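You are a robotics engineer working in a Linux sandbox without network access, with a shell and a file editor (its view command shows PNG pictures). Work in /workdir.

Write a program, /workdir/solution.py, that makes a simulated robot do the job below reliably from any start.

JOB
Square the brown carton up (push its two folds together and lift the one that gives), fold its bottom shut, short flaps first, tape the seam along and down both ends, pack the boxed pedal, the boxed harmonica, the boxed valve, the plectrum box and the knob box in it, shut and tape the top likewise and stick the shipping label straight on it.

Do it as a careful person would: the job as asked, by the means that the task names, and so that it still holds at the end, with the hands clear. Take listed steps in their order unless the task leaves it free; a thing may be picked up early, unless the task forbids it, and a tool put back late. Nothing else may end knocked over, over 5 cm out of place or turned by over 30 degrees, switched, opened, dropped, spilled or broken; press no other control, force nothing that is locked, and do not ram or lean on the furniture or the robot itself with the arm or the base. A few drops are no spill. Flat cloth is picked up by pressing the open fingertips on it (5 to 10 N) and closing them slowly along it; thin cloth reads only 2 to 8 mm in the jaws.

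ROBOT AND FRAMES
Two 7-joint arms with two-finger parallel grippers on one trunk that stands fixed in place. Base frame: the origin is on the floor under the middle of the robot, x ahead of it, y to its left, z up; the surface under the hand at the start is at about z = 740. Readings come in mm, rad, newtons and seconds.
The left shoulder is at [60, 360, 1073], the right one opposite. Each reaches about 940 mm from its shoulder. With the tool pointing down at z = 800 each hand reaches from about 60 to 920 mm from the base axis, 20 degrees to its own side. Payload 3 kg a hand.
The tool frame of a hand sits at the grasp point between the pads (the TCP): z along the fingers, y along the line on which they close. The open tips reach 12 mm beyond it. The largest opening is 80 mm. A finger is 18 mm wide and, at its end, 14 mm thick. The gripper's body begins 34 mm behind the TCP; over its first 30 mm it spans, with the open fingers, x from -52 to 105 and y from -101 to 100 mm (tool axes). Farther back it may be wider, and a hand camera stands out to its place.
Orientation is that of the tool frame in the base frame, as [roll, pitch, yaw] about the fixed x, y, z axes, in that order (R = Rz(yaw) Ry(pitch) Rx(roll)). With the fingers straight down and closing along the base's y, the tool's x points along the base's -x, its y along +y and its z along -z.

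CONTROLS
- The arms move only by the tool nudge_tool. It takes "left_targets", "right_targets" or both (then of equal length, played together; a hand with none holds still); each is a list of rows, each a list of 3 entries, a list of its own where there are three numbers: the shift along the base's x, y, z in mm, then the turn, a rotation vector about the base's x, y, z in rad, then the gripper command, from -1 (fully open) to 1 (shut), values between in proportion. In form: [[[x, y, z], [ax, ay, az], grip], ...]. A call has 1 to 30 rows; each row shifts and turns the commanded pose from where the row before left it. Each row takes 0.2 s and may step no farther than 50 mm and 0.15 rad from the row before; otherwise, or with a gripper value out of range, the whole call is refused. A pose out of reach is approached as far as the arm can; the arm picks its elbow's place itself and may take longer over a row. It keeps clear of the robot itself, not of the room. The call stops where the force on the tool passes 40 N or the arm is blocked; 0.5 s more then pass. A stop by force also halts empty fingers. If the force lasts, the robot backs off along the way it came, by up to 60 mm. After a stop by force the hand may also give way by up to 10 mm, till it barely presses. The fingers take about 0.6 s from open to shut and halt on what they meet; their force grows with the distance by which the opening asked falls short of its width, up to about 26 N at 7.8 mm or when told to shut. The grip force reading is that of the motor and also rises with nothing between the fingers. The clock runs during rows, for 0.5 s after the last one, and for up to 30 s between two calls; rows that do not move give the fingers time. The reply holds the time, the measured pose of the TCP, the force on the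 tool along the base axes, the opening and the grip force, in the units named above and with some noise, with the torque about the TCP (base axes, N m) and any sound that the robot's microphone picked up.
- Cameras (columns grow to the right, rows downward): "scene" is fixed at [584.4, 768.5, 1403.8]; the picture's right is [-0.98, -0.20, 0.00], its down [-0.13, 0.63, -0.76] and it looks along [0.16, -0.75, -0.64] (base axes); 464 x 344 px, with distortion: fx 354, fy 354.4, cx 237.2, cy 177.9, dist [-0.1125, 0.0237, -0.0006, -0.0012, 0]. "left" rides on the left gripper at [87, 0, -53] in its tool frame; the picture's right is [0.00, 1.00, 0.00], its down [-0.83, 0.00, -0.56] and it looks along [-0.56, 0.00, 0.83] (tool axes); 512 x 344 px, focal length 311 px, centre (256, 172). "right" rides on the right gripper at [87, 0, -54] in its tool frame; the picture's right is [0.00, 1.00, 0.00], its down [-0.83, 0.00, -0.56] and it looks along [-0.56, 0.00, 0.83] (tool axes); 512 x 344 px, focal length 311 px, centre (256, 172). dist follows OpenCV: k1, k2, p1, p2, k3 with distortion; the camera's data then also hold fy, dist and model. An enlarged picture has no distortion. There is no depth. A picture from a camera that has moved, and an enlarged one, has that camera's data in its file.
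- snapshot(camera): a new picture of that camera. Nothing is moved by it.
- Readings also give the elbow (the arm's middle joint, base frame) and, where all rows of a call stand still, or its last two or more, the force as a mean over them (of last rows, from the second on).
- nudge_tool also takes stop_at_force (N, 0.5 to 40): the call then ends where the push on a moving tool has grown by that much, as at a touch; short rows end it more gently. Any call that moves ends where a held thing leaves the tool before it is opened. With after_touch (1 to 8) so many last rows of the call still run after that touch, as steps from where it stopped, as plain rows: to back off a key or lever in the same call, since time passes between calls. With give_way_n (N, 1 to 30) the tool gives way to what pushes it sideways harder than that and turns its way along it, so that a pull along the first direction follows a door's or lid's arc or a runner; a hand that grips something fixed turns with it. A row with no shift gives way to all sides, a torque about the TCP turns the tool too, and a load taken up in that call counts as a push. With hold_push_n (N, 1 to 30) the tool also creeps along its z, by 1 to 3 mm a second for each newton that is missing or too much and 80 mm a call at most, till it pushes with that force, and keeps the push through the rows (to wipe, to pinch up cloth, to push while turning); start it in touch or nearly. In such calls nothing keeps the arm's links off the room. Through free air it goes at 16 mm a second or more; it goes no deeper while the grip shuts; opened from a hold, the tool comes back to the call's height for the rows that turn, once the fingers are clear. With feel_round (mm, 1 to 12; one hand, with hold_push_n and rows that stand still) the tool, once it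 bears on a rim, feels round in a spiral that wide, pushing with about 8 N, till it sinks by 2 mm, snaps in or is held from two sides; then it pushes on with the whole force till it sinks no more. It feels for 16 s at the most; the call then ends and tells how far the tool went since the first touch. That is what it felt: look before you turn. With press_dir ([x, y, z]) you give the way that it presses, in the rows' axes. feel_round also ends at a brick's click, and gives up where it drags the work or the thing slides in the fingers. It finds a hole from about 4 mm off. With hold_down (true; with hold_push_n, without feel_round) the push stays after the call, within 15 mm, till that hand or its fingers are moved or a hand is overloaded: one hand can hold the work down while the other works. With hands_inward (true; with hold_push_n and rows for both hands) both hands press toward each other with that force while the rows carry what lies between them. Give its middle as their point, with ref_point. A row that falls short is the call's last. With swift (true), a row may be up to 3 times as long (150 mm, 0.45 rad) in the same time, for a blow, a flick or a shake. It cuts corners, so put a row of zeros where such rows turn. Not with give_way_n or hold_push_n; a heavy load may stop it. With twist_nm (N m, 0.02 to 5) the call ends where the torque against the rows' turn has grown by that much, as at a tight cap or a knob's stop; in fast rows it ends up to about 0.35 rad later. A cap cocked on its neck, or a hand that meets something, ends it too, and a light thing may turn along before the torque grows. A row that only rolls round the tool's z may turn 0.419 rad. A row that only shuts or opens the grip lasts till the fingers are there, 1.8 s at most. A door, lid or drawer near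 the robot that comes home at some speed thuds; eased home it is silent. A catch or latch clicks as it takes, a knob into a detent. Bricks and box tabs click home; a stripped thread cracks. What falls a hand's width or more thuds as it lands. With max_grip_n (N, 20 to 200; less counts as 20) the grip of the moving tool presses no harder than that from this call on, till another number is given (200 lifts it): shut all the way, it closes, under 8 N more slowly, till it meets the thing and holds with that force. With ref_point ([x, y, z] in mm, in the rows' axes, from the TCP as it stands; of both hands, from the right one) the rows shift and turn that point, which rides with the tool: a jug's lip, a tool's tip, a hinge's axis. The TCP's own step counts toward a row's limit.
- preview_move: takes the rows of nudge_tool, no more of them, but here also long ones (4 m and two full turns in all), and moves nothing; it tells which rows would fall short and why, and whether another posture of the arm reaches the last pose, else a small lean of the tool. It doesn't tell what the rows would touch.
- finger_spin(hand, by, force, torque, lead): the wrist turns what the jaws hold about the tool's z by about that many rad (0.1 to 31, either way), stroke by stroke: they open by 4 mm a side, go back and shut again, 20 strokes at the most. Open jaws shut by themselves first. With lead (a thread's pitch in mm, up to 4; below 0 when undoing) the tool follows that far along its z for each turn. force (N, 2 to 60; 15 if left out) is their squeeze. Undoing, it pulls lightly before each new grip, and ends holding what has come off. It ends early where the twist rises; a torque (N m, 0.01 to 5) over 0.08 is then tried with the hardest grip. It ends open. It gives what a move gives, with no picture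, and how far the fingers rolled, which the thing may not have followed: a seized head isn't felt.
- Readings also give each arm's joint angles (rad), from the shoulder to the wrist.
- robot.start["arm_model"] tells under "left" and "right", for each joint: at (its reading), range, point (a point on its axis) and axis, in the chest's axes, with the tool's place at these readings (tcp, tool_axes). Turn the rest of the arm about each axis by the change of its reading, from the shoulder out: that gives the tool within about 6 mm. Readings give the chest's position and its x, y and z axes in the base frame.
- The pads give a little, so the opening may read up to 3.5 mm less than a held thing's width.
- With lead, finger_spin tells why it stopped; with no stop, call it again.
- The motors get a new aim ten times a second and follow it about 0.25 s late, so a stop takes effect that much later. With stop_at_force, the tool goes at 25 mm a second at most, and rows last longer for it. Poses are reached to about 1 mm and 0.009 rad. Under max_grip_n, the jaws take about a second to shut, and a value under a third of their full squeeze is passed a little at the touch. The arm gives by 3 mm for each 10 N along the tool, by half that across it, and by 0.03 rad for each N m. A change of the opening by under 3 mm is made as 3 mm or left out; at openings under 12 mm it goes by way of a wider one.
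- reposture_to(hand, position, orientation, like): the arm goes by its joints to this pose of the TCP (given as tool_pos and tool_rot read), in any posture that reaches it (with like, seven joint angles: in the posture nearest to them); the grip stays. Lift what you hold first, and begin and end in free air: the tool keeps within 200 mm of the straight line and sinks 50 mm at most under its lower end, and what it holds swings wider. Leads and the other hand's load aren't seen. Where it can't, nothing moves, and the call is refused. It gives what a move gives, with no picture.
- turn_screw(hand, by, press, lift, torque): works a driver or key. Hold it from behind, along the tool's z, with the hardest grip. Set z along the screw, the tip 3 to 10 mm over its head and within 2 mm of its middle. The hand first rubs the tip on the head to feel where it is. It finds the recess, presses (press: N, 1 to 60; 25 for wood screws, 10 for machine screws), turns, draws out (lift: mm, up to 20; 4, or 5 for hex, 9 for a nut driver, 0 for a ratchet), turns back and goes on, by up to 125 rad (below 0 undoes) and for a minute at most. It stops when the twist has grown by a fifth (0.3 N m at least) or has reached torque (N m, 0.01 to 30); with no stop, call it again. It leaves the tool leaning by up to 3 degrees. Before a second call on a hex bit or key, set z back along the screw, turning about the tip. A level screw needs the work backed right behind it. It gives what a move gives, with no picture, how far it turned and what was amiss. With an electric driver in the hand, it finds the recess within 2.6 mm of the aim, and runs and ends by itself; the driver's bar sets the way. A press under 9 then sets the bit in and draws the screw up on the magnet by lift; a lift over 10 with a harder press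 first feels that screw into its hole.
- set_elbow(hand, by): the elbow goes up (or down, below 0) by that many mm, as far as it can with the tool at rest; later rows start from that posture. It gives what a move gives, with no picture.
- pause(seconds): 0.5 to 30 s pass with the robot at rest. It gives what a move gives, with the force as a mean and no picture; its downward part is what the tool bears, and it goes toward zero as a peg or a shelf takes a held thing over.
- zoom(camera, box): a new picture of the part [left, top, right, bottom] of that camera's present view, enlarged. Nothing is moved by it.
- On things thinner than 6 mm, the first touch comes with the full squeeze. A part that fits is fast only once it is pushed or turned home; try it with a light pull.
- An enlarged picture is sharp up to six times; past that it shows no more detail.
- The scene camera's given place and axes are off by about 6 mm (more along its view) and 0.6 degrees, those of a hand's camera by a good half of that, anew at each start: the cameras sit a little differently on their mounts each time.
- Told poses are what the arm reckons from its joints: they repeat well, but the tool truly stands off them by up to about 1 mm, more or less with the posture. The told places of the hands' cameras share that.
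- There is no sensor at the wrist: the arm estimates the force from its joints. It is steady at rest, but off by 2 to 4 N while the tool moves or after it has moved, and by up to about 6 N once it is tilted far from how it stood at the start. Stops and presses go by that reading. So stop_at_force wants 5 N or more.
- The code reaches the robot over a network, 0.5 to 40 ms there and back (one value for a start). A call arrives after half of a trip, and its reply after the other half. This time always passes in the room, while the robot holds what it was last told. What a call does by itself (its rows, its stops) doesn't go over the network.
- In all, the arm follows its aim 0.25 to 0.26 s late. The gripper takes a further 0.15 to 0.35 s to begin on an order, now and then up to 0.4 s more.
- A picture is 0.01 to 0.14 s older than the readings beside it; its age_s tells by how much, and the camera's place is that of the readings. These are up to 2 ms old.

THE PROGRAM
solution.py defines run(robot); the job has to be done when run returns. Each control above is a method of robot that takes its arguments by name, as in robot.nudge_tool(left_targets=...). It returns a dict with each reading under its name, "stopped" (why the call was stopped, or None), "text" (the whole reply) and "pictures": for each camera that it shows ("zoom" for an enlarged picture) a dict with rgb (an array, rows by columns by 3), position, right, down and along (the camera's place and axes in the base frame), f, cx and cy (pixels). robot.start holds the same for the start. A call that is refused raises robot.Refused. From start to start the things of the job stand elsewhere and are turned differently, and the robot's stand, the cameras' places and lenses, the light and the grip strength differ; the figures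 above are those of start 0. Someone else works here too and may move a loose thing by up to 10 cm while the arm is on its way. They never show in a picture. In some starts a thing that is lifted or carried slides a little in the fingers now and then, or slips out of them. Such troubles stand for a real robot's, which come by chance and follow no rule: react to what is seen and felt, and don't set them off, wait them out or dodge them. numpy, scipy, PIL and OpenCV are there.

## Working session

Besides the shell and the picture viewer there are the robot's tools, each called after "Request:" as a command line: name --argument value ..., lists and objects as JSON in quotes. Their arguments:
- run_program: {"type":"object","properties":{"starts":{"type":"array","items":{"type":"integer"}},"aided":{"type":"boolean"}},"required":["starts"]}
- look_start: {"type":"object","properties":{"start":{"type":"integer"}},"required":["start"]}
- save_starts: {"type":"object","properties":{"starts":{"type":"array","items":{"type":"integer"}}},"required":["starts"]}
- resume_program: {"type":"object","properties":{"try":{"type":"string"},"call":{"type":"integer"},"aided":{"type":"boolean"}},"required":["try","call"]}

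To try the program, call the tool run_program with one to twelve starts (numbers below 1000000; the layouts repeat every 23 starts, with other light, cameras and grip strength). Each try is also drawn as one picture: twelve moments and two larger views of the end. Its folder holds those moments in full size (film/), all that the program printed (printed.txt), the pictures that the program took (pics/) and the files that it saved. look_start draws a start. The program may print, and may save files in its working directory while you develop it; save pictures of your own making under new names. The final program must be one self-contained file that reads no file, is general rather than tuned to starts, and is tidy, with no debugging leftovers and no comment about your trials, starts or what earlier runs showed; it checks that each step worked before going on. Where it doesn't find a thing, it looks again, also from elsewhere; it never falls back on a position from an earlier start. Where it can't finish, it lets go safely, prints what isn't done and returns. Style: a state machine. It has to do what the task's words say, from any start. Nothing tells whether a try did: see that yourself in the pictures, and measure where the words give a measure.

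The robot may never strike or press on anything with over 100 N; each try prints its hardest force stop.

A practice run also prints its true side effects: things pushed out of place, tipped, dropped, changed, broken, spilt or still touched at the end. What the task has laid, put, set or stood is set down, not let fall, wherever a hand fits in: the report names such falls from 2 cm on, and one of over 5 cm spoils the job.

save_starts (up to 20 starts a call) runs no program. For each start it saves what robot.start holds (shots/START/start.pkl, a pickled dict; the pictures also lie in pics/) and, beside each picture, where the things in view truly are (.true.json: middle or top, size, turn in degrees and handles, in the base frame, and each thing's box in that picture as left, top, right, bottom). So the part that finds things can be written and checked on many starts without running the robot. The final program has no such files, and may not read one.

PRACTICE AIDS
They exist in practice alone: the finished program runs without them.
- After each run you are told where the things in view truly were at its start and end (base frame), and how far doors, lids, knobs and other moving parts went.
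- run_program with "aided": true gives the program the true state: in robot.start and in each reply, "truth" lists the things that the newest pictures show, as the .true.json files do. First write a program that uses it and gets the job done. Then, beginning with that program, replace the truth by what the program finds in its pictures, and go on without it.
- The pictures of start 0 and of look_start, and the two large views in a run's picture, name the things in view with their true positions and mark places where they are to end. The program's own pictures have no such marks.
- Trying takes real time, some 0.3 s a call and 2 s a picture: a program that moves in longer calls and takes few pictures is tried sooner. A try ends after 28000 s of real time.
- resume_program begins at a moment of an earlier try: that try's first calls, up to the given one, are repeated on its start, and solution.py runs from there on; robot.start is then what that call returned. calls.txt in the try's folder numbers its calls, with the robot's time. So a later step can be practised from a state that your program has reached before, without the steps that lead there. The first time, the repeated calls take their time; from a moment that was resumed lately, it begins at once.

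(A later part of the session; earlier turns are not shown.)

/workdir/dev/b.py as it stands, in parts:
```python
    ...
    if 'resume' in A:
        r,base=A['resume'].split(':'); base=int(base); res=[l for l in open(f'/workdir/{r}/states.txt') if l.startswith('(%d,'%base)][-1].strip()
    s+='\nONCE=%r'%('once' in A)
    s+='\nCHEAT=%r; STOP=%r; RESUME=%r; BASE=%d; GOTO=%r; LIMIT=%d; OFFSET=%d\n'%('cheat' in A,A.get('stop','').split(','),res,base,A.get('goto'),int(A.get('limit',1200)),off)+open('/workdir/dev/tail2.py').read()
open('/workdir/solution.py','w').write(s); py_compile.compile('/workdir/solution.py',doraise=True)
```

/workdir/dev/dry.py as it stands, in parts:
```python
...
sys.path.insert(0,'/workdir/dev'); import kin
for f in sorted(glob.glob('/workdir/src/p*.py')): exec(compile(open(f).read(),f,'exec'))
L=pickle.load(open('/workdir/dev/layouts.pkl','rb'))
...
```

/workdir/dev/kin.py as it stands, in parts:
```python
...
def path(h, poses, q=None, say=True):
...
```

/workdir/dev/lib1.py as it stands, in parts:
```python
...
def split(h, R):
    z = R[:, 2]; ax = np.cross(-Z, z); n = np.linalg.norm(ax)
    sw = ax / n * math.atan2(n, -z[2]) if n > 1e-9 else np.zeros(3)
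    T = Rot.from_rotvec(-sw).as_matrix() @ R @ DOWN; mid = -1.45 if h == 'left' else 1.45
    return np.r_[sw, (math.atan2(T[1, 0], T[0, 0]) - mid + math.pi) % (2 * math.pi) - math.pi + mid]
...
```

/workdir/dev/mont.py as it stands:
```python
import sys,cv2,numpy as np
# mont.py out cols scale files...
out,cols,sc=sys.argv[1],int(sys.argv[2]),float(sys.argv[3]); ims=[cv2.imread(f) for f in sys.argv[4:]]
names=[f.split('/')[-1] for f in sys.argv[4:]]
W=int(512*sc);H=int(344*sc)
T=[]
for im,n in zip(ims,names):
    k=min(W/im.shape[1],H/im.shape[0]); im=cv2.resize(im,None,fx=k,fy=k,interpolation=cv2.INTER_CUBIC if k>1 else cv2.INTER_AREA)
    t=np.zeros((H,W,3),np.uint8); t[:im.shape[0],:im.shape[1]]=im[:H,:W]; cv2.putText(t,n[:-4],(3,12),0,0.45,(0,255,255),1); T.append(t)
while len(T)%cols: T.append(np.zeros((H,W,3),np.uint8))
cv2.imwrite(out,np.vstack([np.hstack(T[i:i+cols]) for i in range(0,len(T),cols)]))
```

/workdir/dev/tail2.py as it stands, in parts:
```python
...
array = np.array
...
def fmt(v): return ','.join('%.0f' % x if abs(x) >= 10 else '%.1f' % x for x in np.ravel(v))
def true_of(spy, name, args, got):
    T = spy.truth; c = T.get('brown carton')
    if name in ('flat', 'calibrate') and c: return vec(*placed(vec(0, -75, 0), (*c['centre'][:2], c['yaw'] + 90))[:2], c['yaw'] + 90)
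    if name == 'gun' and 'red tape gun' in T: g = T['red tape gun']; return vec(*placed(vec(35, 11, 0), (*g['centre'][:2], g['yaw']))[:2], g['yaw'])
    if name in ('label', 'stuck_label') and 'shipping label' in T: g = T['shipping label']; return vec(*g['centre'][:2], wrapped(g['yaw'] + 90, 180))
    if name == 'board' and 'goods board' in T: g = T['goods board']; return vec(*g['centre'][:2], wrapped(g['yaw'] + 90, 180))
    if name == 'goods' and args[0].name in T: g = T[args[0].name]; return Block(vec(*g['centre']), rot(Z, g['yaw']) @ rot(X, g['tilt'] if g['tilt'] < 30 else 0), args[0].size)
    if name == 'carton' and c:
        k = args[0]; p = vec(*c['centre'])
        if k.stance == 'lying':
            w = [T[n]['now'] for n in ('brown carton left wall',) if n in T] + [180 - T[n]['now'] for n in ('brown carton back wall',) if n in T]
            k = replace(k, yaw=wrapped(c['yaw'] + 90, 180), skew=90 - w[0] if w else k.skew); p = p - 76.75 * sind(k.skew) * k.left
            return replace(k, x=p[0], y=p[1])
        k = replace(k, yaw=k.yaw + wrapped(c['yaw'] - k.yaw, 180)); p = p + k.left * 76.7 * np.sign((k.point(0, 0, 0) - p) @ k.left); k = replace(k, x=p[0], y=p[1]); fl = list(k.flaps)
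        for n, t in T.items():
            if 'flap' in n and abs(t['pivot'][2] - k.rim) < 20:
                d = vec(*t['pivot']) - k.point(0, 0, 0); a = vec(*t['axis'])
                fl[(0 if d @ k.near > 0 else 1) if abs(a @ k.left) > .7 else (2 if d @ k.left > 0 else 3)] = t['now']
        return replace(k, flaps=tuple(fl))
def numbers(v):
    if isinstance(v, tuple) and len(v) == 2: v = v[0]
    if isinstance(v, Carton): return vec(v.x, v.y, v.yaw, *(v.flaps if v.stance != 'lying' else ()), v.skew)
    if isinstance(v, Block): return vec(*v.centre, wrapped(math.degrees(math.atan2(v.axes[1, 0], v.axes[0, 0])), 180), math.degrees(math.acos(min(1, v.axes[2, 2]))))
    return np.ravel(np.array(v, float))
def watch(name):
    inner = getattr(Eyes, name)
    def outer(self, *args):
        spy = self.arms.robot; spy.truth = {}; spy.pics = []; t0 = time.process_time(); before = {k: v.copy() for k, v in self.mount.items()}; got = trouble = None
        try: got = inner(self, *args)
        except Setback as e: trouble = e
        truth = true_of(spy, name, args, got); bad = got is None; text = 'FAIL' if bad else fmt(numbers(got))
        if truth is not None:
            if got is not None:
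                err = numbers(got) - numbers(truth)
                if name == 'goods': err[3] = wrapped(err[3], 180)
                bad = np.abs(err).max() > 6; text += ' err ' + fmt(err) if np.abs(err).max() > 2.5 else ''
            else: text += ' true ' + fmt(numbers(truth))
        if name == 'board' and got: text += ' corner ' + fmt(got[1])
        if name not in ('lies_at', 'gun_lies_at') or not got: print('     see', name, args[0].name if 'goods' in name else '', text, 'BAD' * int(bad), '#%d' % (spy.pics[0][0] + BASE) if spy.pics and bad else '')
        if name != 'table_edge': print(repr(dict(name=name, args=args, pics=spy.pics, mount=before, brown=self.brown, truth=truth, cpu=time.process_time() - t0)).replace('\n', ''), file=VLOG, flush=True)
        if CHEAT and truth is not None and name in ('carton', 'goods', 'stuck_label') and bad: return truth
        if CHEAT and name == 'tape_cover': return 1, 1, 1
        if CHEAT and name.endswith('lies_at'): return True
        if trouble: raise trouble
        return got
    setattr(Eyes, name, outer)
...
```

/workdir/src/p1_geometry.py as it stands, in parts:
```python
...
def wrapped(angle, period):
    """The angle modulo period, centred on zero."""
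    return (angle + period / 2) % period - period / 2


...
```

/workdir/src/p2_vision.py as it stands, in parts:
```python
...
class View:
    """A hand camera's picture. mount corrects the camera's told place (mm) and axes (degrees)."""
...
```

```bash
cd /workdir && grep -n "tape:\|feel:\|take_gun:\|grasp_gun" runs/061_start4/trace.txt | tail -42 | cut -d: -f2- | sed 's/q\[[^]]*\]//g' | cut -c1-110; echo; grep "tape:\|feel:" runs/061_start13/trace.txt | sed 's/q\[[^]]*\]//g' | cut -c1-90; sed -n 528,562p src/p5_job.py | head -3
```

```text
197 484s take_gun:507 nud r[ 667 -112 1012] F[-1  0 -1] o79.8  
199 488s grasp_gun:464 nud r[ 660 -171  827] F[0 0 0] o79.8  
200 489s grasp_gun:465 nud r[ 660 -171  828] F[ 0  1 -1] o79.8  
202 491s grasp_gun:467 nud r[ 663 -171  818] F[0 0 0] o49.9  
203 493s grasp_gun:468 nud r[ 679 -172  771] F[0 0 1] o49.9  
204 496s grasp_gun:468 nud r[ 679 -172  771] F[0 0 1] o21.8  
205 497s take_gun:513 nud r[ 678 -172  860] F[ 0  0 -6] o21.8  
206 499s take_gun:514 nud r[ 678 -172 1070] F[-1  1 -5] o21.8  
207 503s take_gun:515 nud r[ 707 -224 1173] F[-1  2 -7] o21.8  
208 505s tape:532 nud l[604  39 989] F[1 0 0] o60.1  
209 509s tape:534 nud l[604  36 937] F[-2  0 20] o59.8  
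210 511s tape:535 nud l[604  36 936] F[-6  0 24] o59.5  
211 514s tape:539 nud r[ 843   10 1041] F[-2  0 -6] o21.8  
212 517s feel:521 nud r[ 829   13 1041] F[-1  0 -6] o21.8  
213 518s feel:524 nud r[ 822   14 1041] F[-2  0 -6] o21.8  
214 519s feel:524 nud r[ 821   14 1041] F[-2  1 -6] o21.8  
215 520s feel:524 nud r[ 819   14 1041] F[ 0  2 -7] o21.8  
216 521s feel:524 nud r[ 818   14 1041] F[-2  1 -6] o21.8  
217 522s feel:524 nud r[ 816   14 1041] F[-2  0 -6] o21.8  
218 523s feel:524 nud r[ 815   14 1041] F[-1  1 -8] o21.8  
219 524s feel:524 nud r[ 814   15 1041] F[ 0  0 -7] o21.8  
220 526s feel:524 nud r[ 813   15 1041] F[ 1  0 -8] o21.8  
221 527s feel:524 nud r[ 812   15 1041] F[ 2  0 -7] o21.8  
222 528s feel:524 nud r[ 810   15 1041] F[ 3 -1 -7] o21.8  
223 529s feel:524 nud r[ 809   15 1041] F[ 4  0 -7] o21.8  
224 532s tape:541 nud r[ 808   15 1100] F[ 5  0 -9] o21.8  
225 535s tape:542 nud r[ 802   16 1129] F[ 2 -1 -8] o21.8  
226 536s feel:521 nud r[ 802   16 1125] F[ 1  0 -6] o21.8  
227 537s feel:524 nud r[ 802   16 1122] F[ 1 -1 -6] o21.8  
228 538s feel:524 nud r[ 802   16 1121] F[ 2 -1 -5] o21.8  
229 539s feel:524 nud r[ 802   17 1119] F[ 1 -1 -6] o21.8  
230 540s feel:524 nud r[ 802   17 1118] F[ 1  0 -6] o21.8  
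231 542s feel:524 nud r[ 802   17 1116] F[ 1  0 -6] o21.8  
232 543s feel:524 nud r[ 801   16 1114] F[ 0  2 -6] o21.8  
233 544s feel:524 nud r[ 802   17 1113] F[-3  2 -7] o21.8  
234 545s feel:524 nud r[ 801   17 1111] F[-3  2 -8] o21.8  
235 546s feel:524 nud r[ 802   16 1110] F[-2  2 -6] o21.8  
236 547s feel:524 nud r[ 801   16 1109] F[-1  1 -4] o21.8  
237 548s feel:524 nud r[ 802   16 1108] F[-2  0  1] o21.8  
238 552s tape:545 nud r[ 736   24 1105] F[ 7  2 -8] o23.9  
239 553s tape:547 nud l[604  39 969] F[1 1 0] o60.1  
240 558s tape:548 nud l[697  94 959] F[2 0 6] o6.5  stopped in row 22 (left hand): the force on the tool passe

208 507s tape:532 nud l[617 -17 988] F[ 0 -1 -1] o60.1  
209 510s tape:534 nud l[617 -18 932] F[ 0  1 13] o59.0  
210 512s tape:535 nud l[617 -20 932] F[-7  4 24] o59.0  
211 514s tape:539 nud r[ 856  -44 1041] F[ 2  1 -7] o21.8  
212 517s feel:521 nud r[ 843  -42 1040] F[ 1  1 -7] o21.8  
213 518s feel:524 nud r[ 836  -42 1040] F[ 2  0 -7] o21.8  
214 520s feel:524 nud r[ 835  -41 1041] F[ 5  0 -6] o21.8  
215 521s feel:524 nud r[ 834  -41 1040] F[ 4  0 -6] o21.8  
216 522s feel:524 nud r[ 833  -41 1040] F[ 5  1 -6] o21.8  
217 523s feel:524 nud r[ 831  -42 1040] F[ 5  1 -6] o21.8  
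218 524s feel:524 nud r[ 830  -42 1040] F[ 7  0 -6] o21.8  
219 527s tape:541 nud r[ 830  -41 1097] F[ 7  2 -5] o22.0  
220 530s tape:542 nud r[ 815  -39 1128] F[ 0  1 -7] o21.8  
221 531s feel:521 nud r[ 815  -39 1124] F[-1  0 -7] o21.8  
222 532s feel:524 nud r[ 815  -39 1121] F[ 0  1 -6] o21.8  
223 534s feel:524 nud r[ 814  -39 1120] F[-1  0 -6] o21.8  
224 535s feel:524 nud r[ 815  -39 1118] F[ 0  1 -6] o21.8  
225 536s feel:524 nud r[ 815  -39 1116] F[ 1  1 -7] o21.8  
226 537s feel:524 nud r[ 815  -39 1115] F[ 1  1 -7] o21.8  
227 538s feel:524 nud r[ 814  -39 1113] F[ 0  1 -7] o21.8  
228 539s feel:524 nud r[ 815  -39 1113] F[ 2  1 -5] o21.8  
229 540s feel:524 nud r[ 814  -39 1112] F[2 1 0] o21.8  
230 544s tape:545 nud r[ 747  -33 1115] F[1 1 3] o21.8  
231 545s tape:547 nud l[618 -17 964] F[ 0  1 -1] o60.1  
232 550s tape:548 nud l[704  36 936] F[-3  2 -1] o0.0  
233 552s tape:550 nud l[703  35 934] F[-6  2 21] o0.0  
234 558s tape:551 nud r[ 573  -15 1096] F[2 0 2] o22.1  
235 564s tape:551 nud r[ 422    2 1030] F[ 3  1 -1] o22.2  
236 568s tape:552 nud r[ 395    5 1017] F[ 1  1 -6] o21.8  
237 570s feel:521 nud r[ 399    5 1017] F[ 0  0 -6] o21.8  
238 571s feel:524 nud r[ 402    5 1016] F[ 1  0 -7] o21.8  
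239 572s feel:524 nud r[ 403    4 1017] F[ 1  1 -8] o21.8  
240 573s feel:524 nud r[ 404    4 1016] F[-3  0 -6] o21.8  
241 574s feel:524 nud r[ 405    4 1016] F[-4  1 -6] o21.8  
242 575s feel:524 nud r[ 406    4 1016] F[-7  1 -7] o21.8  
243 578s tape:555 nud r[406   4 953] F[-6  2 -6] o21.8  
244 584s tape:558 nud r[ 378    7 1005] F[ 0  1 -5] o21.8  
245 585s tape:560 nud r[ 363    9 1004] F[ 0  1 -6] o21.8  
246 586s tape:563 nud l[704  36 968] F[-2  0  0] o0.0  
247 590s tape:564 nud l[ 500  419 1080] F[ 0  0 -2] o79.8  
248 592s tape:564 rep l[ 500  420 1080] F[-1  1 -1] o79.8  r[ 364    8 1005] F[ 0  1 -8] o
249 594s tape:565 nud r[ 414    4 1147] F[ 2  2 -8] o21.8  
275 649s check_tape:583 nud l[ 520  -21 1124] F[-1  1  0] o79.8  
276 650s check_tape:583 nud l[ 521  -21 1124] F[-1  1 -1] o79.8  
278 655s check_tape:583 nud l[ 823   90 1002] F[-1  0 -1] o79.8  
279 656s check_tape:583 nud l[ 823   90 1002] F[-1  0 -1] o79.8  

    def tape(self):
        """Hold the long flaps shut with the left hand; roll the tape up the far end, along the seam and down the near end."""
```

View /workdir/runs/061_start4/film.png

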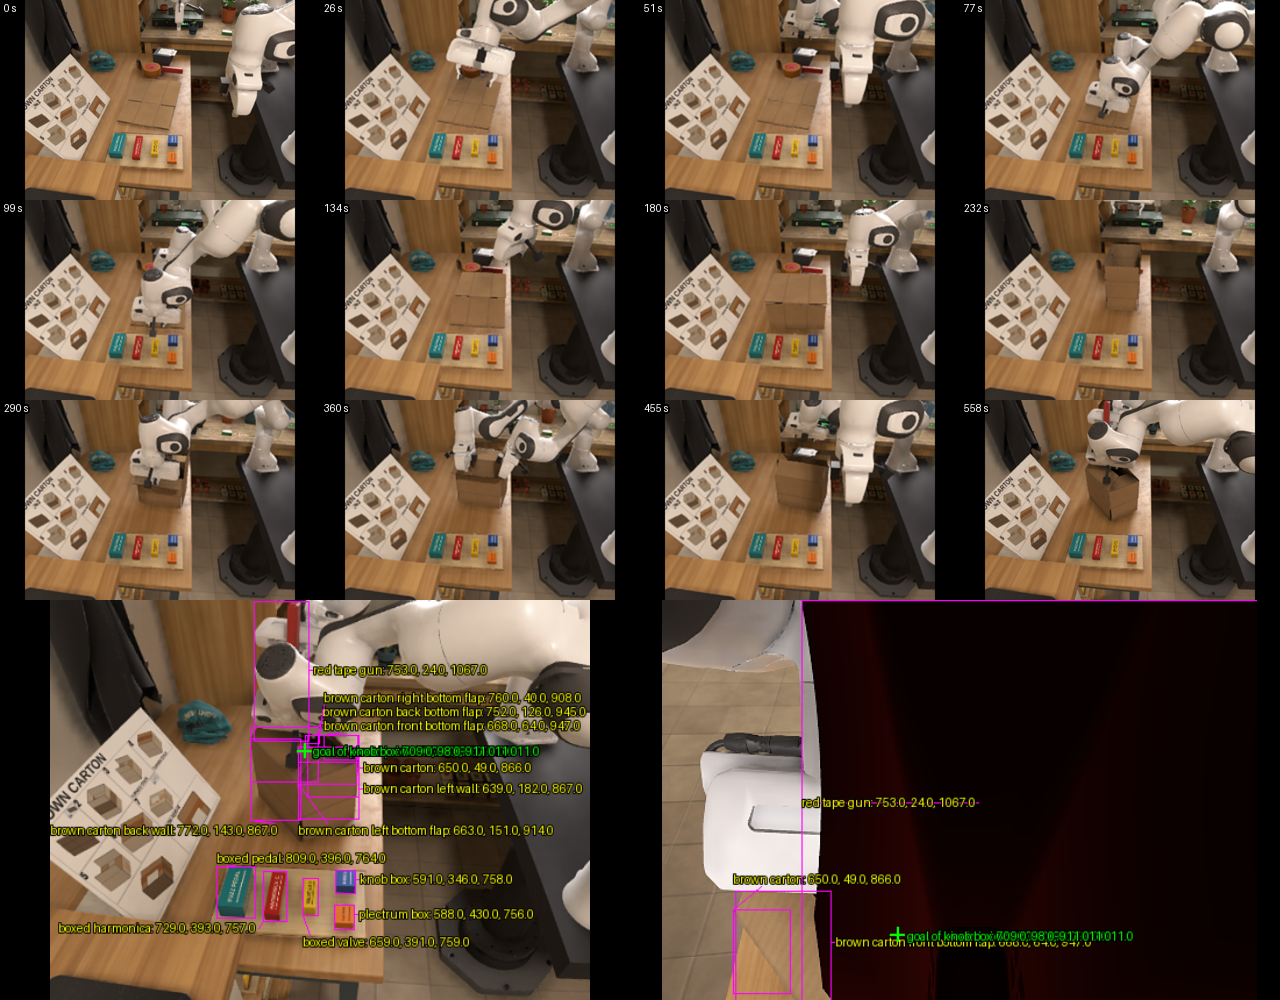

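```bash
cd /workdir && for s in 4 12 13; do echo == $s; grep "fold_long:\|tape:53" runs/061_start$s/trace.txt | sed 's/q\[[^]]*\]//g' | cut -c1-130 | head -12; done; grep -n "def fold_long" -A12 dev/lib3.py; grep -n "hold" dev/lib3.py | head; python3 dev/mont.py tmp/m.png 2 2 runs/061_start4/pics/157_left.png runs/061_start4/pics/160_left.png runs/061_start13/pics/157_left.png runs/061_start13/pics/160_left.png
```

```text
== 4
147 382s fold_long:435 nud l[ 498  419 1079] F[ 1 -1  0] o80.1  
148 385s fold_long:436 nud l[ 684  194 1030] F[1 1 1] o0.0  r[ 638 -129 1032] F[-2  0  0] o0.0  
149 386s fold_long:437 nud l[685 195 939] F[2 0 0] o0.0  r[ 638 -129  942] F[ 0  1 -1] o0.0  
150 392s fold_long:439 nud l[658  93 971] F[1 3 2] o0.0  r[665 -28 973] F[-2 -4  2] o0.0  
151 395s fold_long:439 nud l[645  68 937] F[1 6 6] o0.0  r[679  -4 939] F[-2 -8  6] o0.0  
152 408s fold_long:443 pau l[645  68 937] F[1 5 5] o0.0  r[679  -4 939] F[-1 -8  5] o0.0  
153 410s fold_long:444 nud l[ 648   91 1034] F[ 0 -1 -1] o0.0  r[ 675  -26 1036] F[-1  0 -3] o0.0  
208 505s tape:532 nud l[604  39 989] F[1 0 0] o60.1  
209 509s tape:534 nud l[604  36 937] F[-2  0 20] o59.8  
210 511s tape:535 nud l[604  36 936] F[-6  0 24] o59.5  
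211 514s tape:539 nud r[ 843   10 1041] F[-2  0 -6] o21.8  
== 12
152 390s fold_long:435 nud l[ 500  420 1082] F[ 0 -1  0] o80.0  
153 393s fold_long:436 nud l[ 687   91 1031] F[ 1  0 -1] o0.0  r[ 642 -234 1029] F[1 0 0] o0.0  
154 395s fold_long:437 nud l[687  91 941] F[ 1  1 -1] o0.0  r[ 642 -233  939] F[ 1 -3 -1] o0.0  
155 400s fold_long:439 nud l[660 -10 974] F[ 3  3 -1] o0.0  r[ 670 -131  972] F[-2 -2  3] o0.0  
156 404s fold_long:439 nud l[648 -35 940] F[0 7 8] o0.0  r[ 684 -106  937] F[-2 -5  7] o0.0  
157 416s fold_long:443 pau l[647 -36 939] F[0 6 7] o0.0  r[ 684 -106  937] F[-2 -4  6] o0.0  
158 419s fold_long:444 nud l[ 650  -14 1036] F[ 0  2 -2] o0.0  r[ 679 -129 1035] F[0 0 0] o0.0  
202 495s tape:532 nud l[603 -71 990] F[ 3  0 -1] o59.6  
203 498s tape:534 nud l[604 -72 934] F[-1  2 12] o58.4  
204 500s tape:535 nud l[604 -73 932] F[-4  3 23] o58.4  
205 502s tape:539 nud r[ 841 -100 1041] F[-1 -1 -6] o21.8  
== 13
146 377s fold_long:435 nud l[ 500  420 1079] F[-2  0  0] o79.6  
147 380s fold_long:435 rep l[ 500  419 1080] F[ 0  0 -1] o79.6  r[ 498 -420 1079] F[-2  1 -2] o79.6  
148 384s fold_long:436 nud l[ 699  139 1029] F[-2  1 -3] o0.0  r[ 653 -188 1029] F[ 0  0 -1] o0.0  
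149 385s fold_long:437 nud l[699 139 940] F[-1  1  0] o0.0  r[ 653 -188  940] F[0 0 0] o0.0  
150 390s fold_long:439 nud l[672  37 972] F[-1  2  1] o0.0  r[679 -86 972] F[ 0 -3  0] o0.0  
151 394s fold_long:439 nud l[660  13 938] F[-2  7  5] o0.0  r[693 -62 937] F[ 0 -6  5] o0.0  
152 407s fold_long:443 pau l[660  12 937] F[-2  7  4] o0.0  r[693 -62 937] F[ 0 -5  4] o0.0  
153 409s fold_long:444 nud l[ 663   35 1034] F[-2  0  0] o0.0  r[ 689  -84 1034] F[ 0  0 -1] o0.0  
208 507s tape:532 nud l[617 -17 988] F[ 0 -1 -1] o60.1  
209 510s tape:534 nud l[617 -18 932] F[ 0  1 13] o59.0  
210 512s tape:535 nud l[617 -20 932] F[-7  4 24] o59.0  
211 514s tape:539 nud r[ 856  -44 1041] F[ 2  1 -7] o21.8  
50:def fold_long(b, k):
51-    def long(t, r, up=0, out=0):
52-        q = 15 * np.clip(t / 60, 0, 1); o = {}
53-        for h, s in SG:
54-            R = frame(-Z * cosd(q) - s * k.M * sind(q), x=s * k.M)
55-            o[h] = ((k.flap(s * k.M, t, r, 2) if t > 0 else k.flap(s * k.M, t, 75, 2) - 20 * Z) + R @ V(9, 0, -12) + up * Z + out * s * k.M + s * k.T * 22 * q / 15, R, 0)
56-        return o
57-    b.go(**long(-60, 55, 70, 14)); b.go(**long(-60, 55, 0, 14), step=20)
58-    b.go(**both([long(t, 55 - max(0, t - 20) * .23) for t in range(-60, 81, 10)]), step=8, say=True)
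59-    b.go(**long(88, 40), step=4, say=True); b.r.pause(seconds=8)
60-    b.go(**long(88, 40, 80, 20), step=15)
61-def hold_flaps(b, k):
62-    RH = frame(-Z * cosd(12) - k.T * sind(12), x=k.T)
61:def hold_flaps(b, k):
65:    b.go(left=(k.P(60, 0, 8),), step=3); b.go(left=(None,), tail=5, hold_push_n=24, hold_down=True, say=True)
93:def rehold(b, k):
97:    b.go(left=(None,), tail=5, hold_push_n=22, hold_down=True, press_dir=[0, 0, -1], say=True)[ WARN:0@0.013] global loadsave.cpp:275 findDecoder imread_('runs/061_start4/pics/157_left.png'): can't open/read file: check file path/integrity
[ WARN:0@0.014] global loadsave.cpp:275 findDecoder imread_('runs/061_start4/pics/160_left.png'): can't open/read file: check file path/integrity
[ WARN:0@0.014] global loadsave.cpp:275 findDecoder imread_('runs/061_start13/pics/157_left.png'): can't open/read file: check file path/integrity
[ WARN:0@0.014] global loadsave.cpp:275 findDecoder imread_('runs/061_start13/pics/160_left.png'): can't open/read file: check file path/integrity
Traceback (most recent call last):
  File "/workdir/dev/mont.py", line 8, in <module>
    k=min(W/im.shape[1],H/im.shape[0]); im=cv2.resize(im,None,fx=k,fy=k,interpolation=cv2.INTER_CUBIC if k>1 else cv2.INTER_AREA)
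            ^^^^^^^^
AttributeError: 'NoneType' object has no attribute 'shape'
```

View /workdir/tmp/m.png

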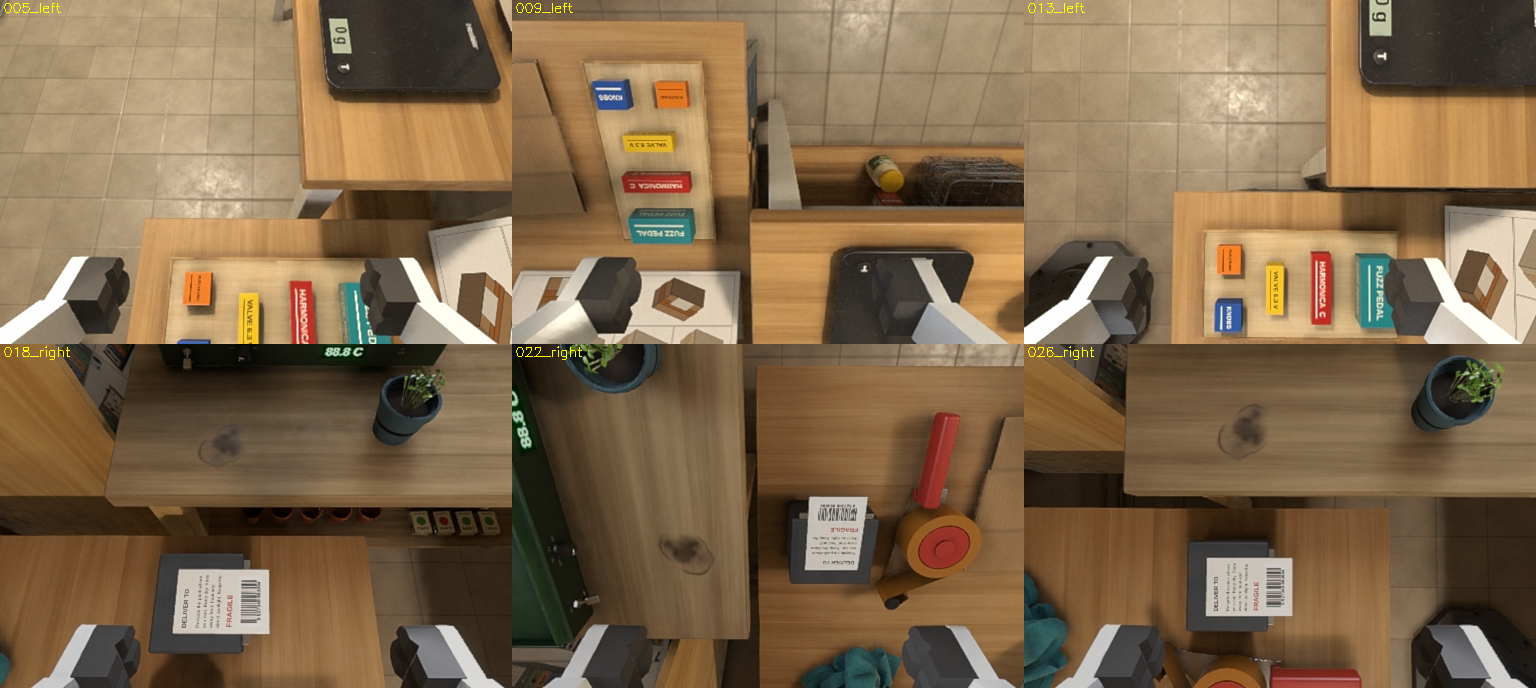

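```bash
cd /workdir && ls runs/061_start4/pics/*png | tail -12; grep "tidy_gun\|_gun:" runs/061_start4/trace.txt | sed 's/q\[[^]]*\]//g' | cut -c1-100 | head -32; python3 dev/mont.py tmp/m.png 3 1 $(ls runs/061_start4/pics/1[6-9]*right.png | head -9)
```

```text
runs/061_start4/pics/179_left.png
runs/061_start4/pics/182_left.png
runs/061_start4/pics/195_left.png
runs/061_start4/pics/198_left.png
runs/061_start4/pics/203_right.png
runs/061_start4/pics/206_right.png
runs/061_start4/pics/209_right.png
runs/061_start4/pics/221_right.png
runs/061_start4/pics/224_right.png
runs/061_start4/pics/236_right.png
runs/061_start4/pics/239_right.png
runs/061_start4/pics/242_right.png
161 425s take_gun:506 nud l[ 498  419 1080] F[1 0 0] o80.1  
162 429s take_gun:507 nud r[ 660 -138 1014] F[ 0 -1  0] o79.8  
163 430s take_gun:507 nud r[ 660 -138 1014] F[ 0 -1  0] o79.8  
165 431s tidy_gun:482 nud r[ 660 -138 1014] F[ 0 -1  0] o79.8  
166 432s tidy_gun:482 nud r[ 660 -138 1014] F[ 0 -1  0] o79.8  
168 436s grasp_gun:464 nud r[ 655 -181  828] F[-1  0  0] o79.8  
169 438s grasp_gun:465 nud r[ 654 -181  828] F[ 0 -1  0] o79.8  
171 439s grasp_gun:467 nud r[ 657 -184  818] F[-1  1  1] o49.9  
172 442s grasp_gun:468 nud r[ 671 -198  773] F[0 1 0] o49.9  
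173 444s grasp_gun:468 nud r[ 672 -196  777] F[-1  2  7] o23.9  
174 445s tidy_gun:490 nud r[ 675 -174  784] F[-2  0 -2] o21.8  
175 446s release_gun:474 nud r[ 674 -174  797] F[ 0  0 -6] o21.8  
176 448s release_gun:475 nud r[ 675 -174  784] F[ 1  1 -6] o21.8  stopped in row 7 (right hand): the
177 450s release_gun:476 nud r[ 675 -175  784] F[ 0  2 -1] o49.9  
178 451s release_gun:477 nud r[ 644 -139  880] F[-1  2 -1] o49.9  
179 455s tidy_gun:482 nud r[ 667 -113 1012] F[-2 -1 -2] o79.8  
180 456s tidy_gun:482 nud r[ 667 -113 1012] F[-2 -1 -2] o79.8  
182 461s grasp_gun:464 nud r[ 658 -166  827] F[-1  0 -1] o79.8  
183 462s grasp_gun:465 nud r[ 658 -166  827] F[-1  0 -1] o79.8  
185 463s grasp_gun:467 nud r[ 661 -167  817] F[ 0  1 -1] o49.9  
186 466s grasp_gun:468 nud r[ 675 -170  770] F[ 2 -1 -1] o49.9  
187 468s grasp_gun:468 nud r[ 675 -170  770] F[ 2 -1  0] o21.8  
188 470s tidy_gun:490 nud r[ 677 -174  782] F[-1  2 -5] o21.8  
189 470s release_gun:474 nud r[ 677 -173  794] F[ 0  1 -6] o21.8  
190 473s release_gun:475 nud r[ 677 -174  770] F[ 0  0 -3] o21.8  stopped in row 11 (right hand): th
191 475s release_gun:476 nud r[ 677 -173  770] F[ 0  1 -1] o49.9  
192 476s release_gun:477 nud r[ 641 -170  884] F[ 0  0 -2] o49.9  
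193 480s tidy_gun:482 nud r[ 666 -111 1012] F[-1 -1  0] o79.8  
194 482s tidy_gun:482 nud r[ 666 -112 1012] F[-1  0  0] o79.8  
196 483s take_gun:507 nud r[ 667 -112 1012] F[-1  0  0] o79.8  
197 484s take_gun:507 nud r[ 667 -112 1012] F[-1  0 -1] o79.8  
199 488s grasp_gun:464 nud r[ 660 -171  827] F[0 0 0] o79.8  ls: cannot access 'runs/061_start4/pics/1[6-9]*right.png': No such file or directory
Traceback (most recent call last):
  File "/workdir/dev/mont.py", line 11, in <module>
    cv2.imwrite(out,np.vstack([np.hstack(T[i:i+cols]) for i in range(0,len(T),cols)]))
                    ~~~~~~~~~^^^^^^^^^^^^^^^^^^^^^^^^^^^^^^^^^^^^^^^^^^^^^^^^^^^^^^^^
ValueError: need at least one array to concatenate
```

View /workdir/tmp/m.png

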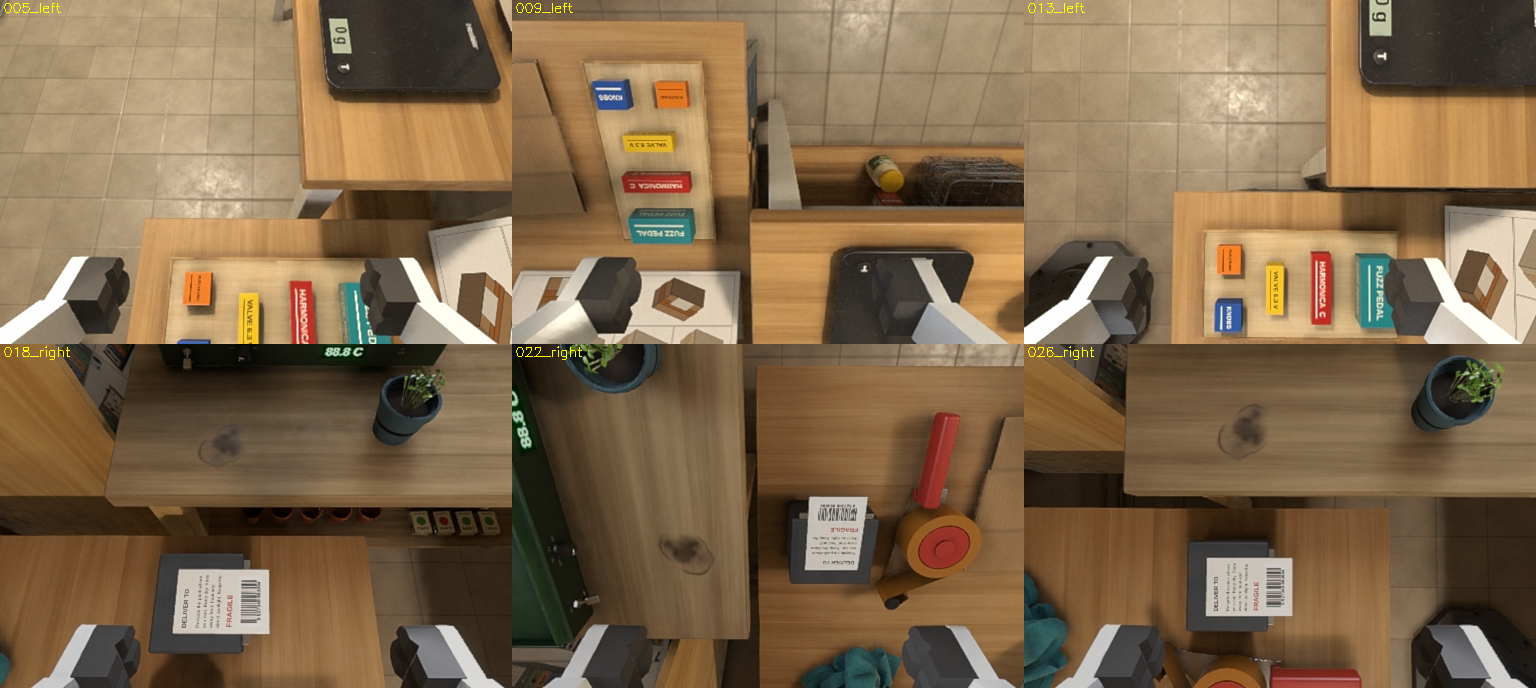

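```bash
cd /workdir && cat > dev/pics.py <<'E'
"""pictures of a run by call number: pics(run) -> {call: path}; CLI: pics.py run cols scale call call ... -> tmp/m.png"""
import glob, sys, os, json, numpy as np
from PIL import Image
def pics(run):
    run=run if os.path.isdir(run) else '/workdir/runs/'+run
    F=sorted((f for f in glob.glob(run+'/pics/*.png') if not os.path.basename(f).startswith('000')),key=lambda f:int(os.path.basename(f).split('_')[0]))
    C=[int(l.split()[0]) for l in open(run+'/calls.txt') if l.split()[-1] in('snapshot','zoom')]
    return dict(zip(C[len(C)-len(F):],F))
def load(path):
    d={k:np.array(v) if isinstance(v,list) else v for k,v in json.load(open(path[:-3]+'json')).items()}; d['rgb']=np.array(Image.open(path).convert('RGB')); return d
if __name__=='__main__':
    P=pics(sys.argv[1]); os.system('rm -f /workdir/tmp/m.png; python3 /workdir/dev/mont.py /workdir/tmp/m.png %s %s '%tuple(sys.argv[2:4])+' '.join(P[int(c)] for c in sys.argv[4:]))
E
python3 dev/pics.py 061_start4 3 1 167 181 195 157 160 198; ls -la tmp/m.png; grep -c snapshot runs/061_start4/calls.txt; ls runs/061_start4/pics/*png | wc -l
```

```text
-rw-r--r-- 1 agent agent 1584840 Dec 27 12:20 tmp/m.png
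36
39
```

View /workdir/tmp/m.png

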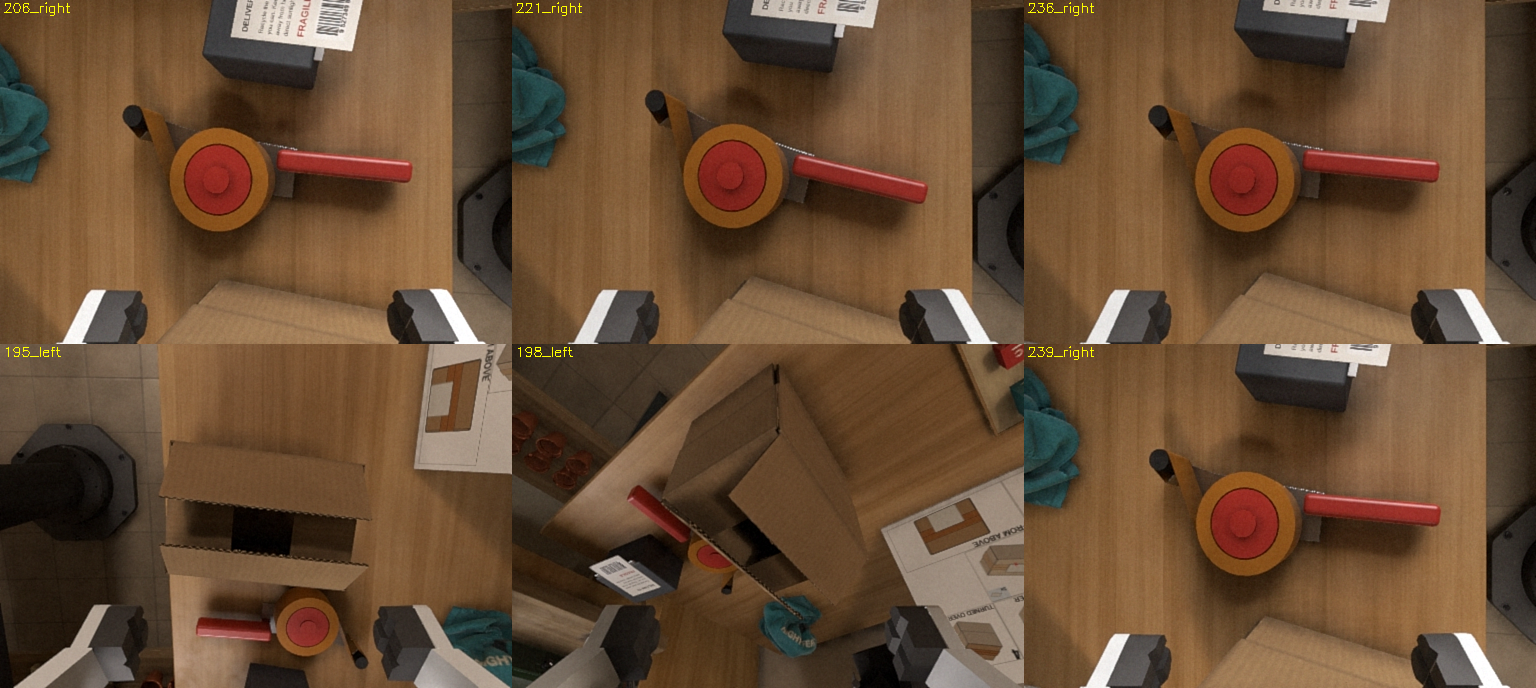

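```bash
cd /workdir && python3 - <<'E'
import sys,os; sys.path.insert(0,'dev'); from pics import pics
a,b,c=pics('061_start16'),pics('061_start12'),pics('061_start13')
print([k for k in a if k<35]); print([k for k in b if 250<k<282 or k>470]); print([k for k in c if 436<k<460])
os.system('python3 dev/mont.py tmp/m.png 3 1 '+' '.join([a[22],a[25],a[28] if 28 in a else a[25],b[253],b[256],b[477],b[480],c[440],c[443]]))
E
```

```text
[4, 7, 10, 13, 16, 19, 22, 26, 29, 32]
[253, 256, 259, 262, 265, 268, 272, 276, 279, 471, 474, 477, 480]
[440, 443, 446, 449, 452, 455, 458]Traceback (most recent call last):
  File "<stdin>", line 4, in <module>
KeyError: 25
```

```bash
cd /workdir && python3 - <<'E'
import sys,os; sys.path.insert(0,'dev'); from pics import pics
a,b,c=pics('061_start16'),pics('061_start12'),pics('061_start13')
os.system('python3 dev/mont.py tmp/m.png 3 1 '+' '.join([a[16],a[19],a[22],b[253],b[256],b[477],b[480],c[440],c[443]]))
E
```

```text
(no output)
```

View /workdir/tmp/m.png

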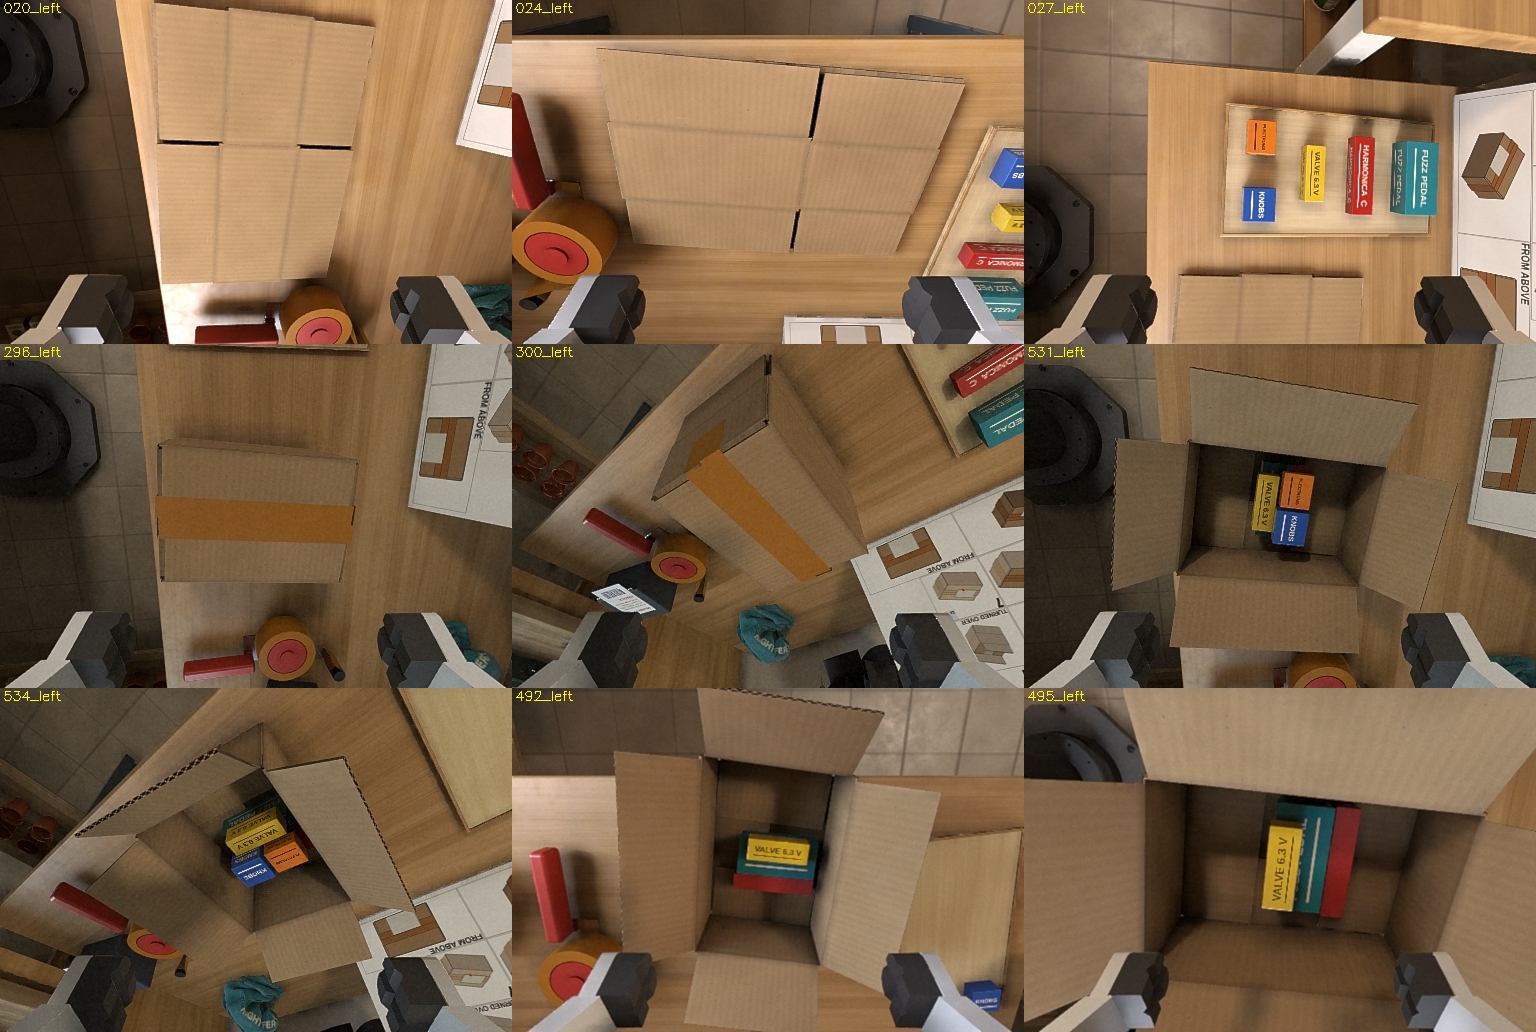

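```bash
cd /workdir
cat > dev/replay.py <<'E'
"""replay.py name[,name] runglob [firstcall] : rerun vision offline"""
import glob, sys, time, os
sys.path.insert(0,'/workdir/dev'); from pics import pics, load
for f in sorted(glob.glob('/workdir/src/p*.py')): exec(compile(open(f).read(),f,'exec'))
array=np.array; float32=np.float32; np.set_printoptions(precision=1,suppress=True,linewidth=200)
src=open('/workdir/dev/tail2.py').read(); exec(src[src.index('def fmt'):src.index('def true_of')]); exec(src[src.index('def numbers'):src.index('def watch')])
class Out(Exception): pass
class Rep(Eyes):
    def look(s,hand,*a): return s.snap(hand)
    def snap(s,hand):
        if not s.files: raise Out
        s.used+=1; return View(load(s.files.pop(0)),s.mount[hand])
def entries(pattern,names):
    for run in sorted(glob.glob('/workdir/runs/'+pattern)):
        if not os.path.exists(run+'/vision.txt'): continue
        P=pics(run); base=int(open(run+'/states.txt').read()[1:].split(',')[0])
        for l in open(run+'/vision.txt'):
            e=eval(l)
            if e['name'] in names and e['pics']:
                E=Rep(None); E.mount=e['mount']; E.brown=e['brown']; E.files=[P[c+base] for c,_ in e['pics'] if c+base in P]; E.used=0; e['run']=os.path.basename(run); e['call']=e['pics'][0][0]+base
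                yield e,E
if __name__=='__main__':
    for e,E in entries(sys.argv[2],sys.argv[1].split(',')):
        if len(sys.argv)>3 and str(e['call']) not in sys.argv[3:]: continue
        t=time.process_time()
        try: got=getattr(E,e['name'])(*e['args']); r=numbers(got)
        except (Out,Setback): got=r=None
        err=None if r is None or e['truth'] is None else r-numbers(e['truth'])
        if err is not None and e['name']=='goods': err[3]=wrapped(err[3],180)
        if err is None or np.abs(err).max()>float(os.environ.get('TOL',0)) or E.used>2:
            print(e['run'],e['call'],e['name'],getattr(e['args'][0],'name',getattr(e['args'][0],'stance','')),'FAIL' if r is None else fmt(r),'' if err is None else 'err '+fmt(err),fmt(got[1]) if e['name']=='board' and got else '','pics',E.used,'%.1fs'%(time.process_time()-t),flush=True)
E
python3 dev/replay.py board '061*'; python3 dev/replay.py goods '061_start13' 440
```

```text
061_start0 16 board  766,296,-0.2 err 1.0,0.6,-0.2 562,441,-0.2 pics 1 2.4s
061_start12 16 board  716,223,0.4 err 6.2,-1.2,0.4 511,340,-0.1 pics 1 2.4s
061_start13 16 board  788,252,7.1 err -1.5,-0.1,0.1 559,390,-0.0 pics 1 2.2s
061_start16 22 board  791,197,-2.3 err 35,-2.9,-0.3 669,338,0.1 pics 1 2.3s
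061_start19 16 board  729,344,-9.1 err 1.2,-1.4,-0.1 560,491,0.2 pics 1 2.2s
061_start4 16 board  699,391,2.1 err 0.4,-0.8,0.1 510,541,-0.2 pics 1 2.7s
061_start13 440 goods boxed valve 642,-15,796,84,0.6 err -1.9,1.7,2.8,-0.3,0.6  pics 7 0.6s
```

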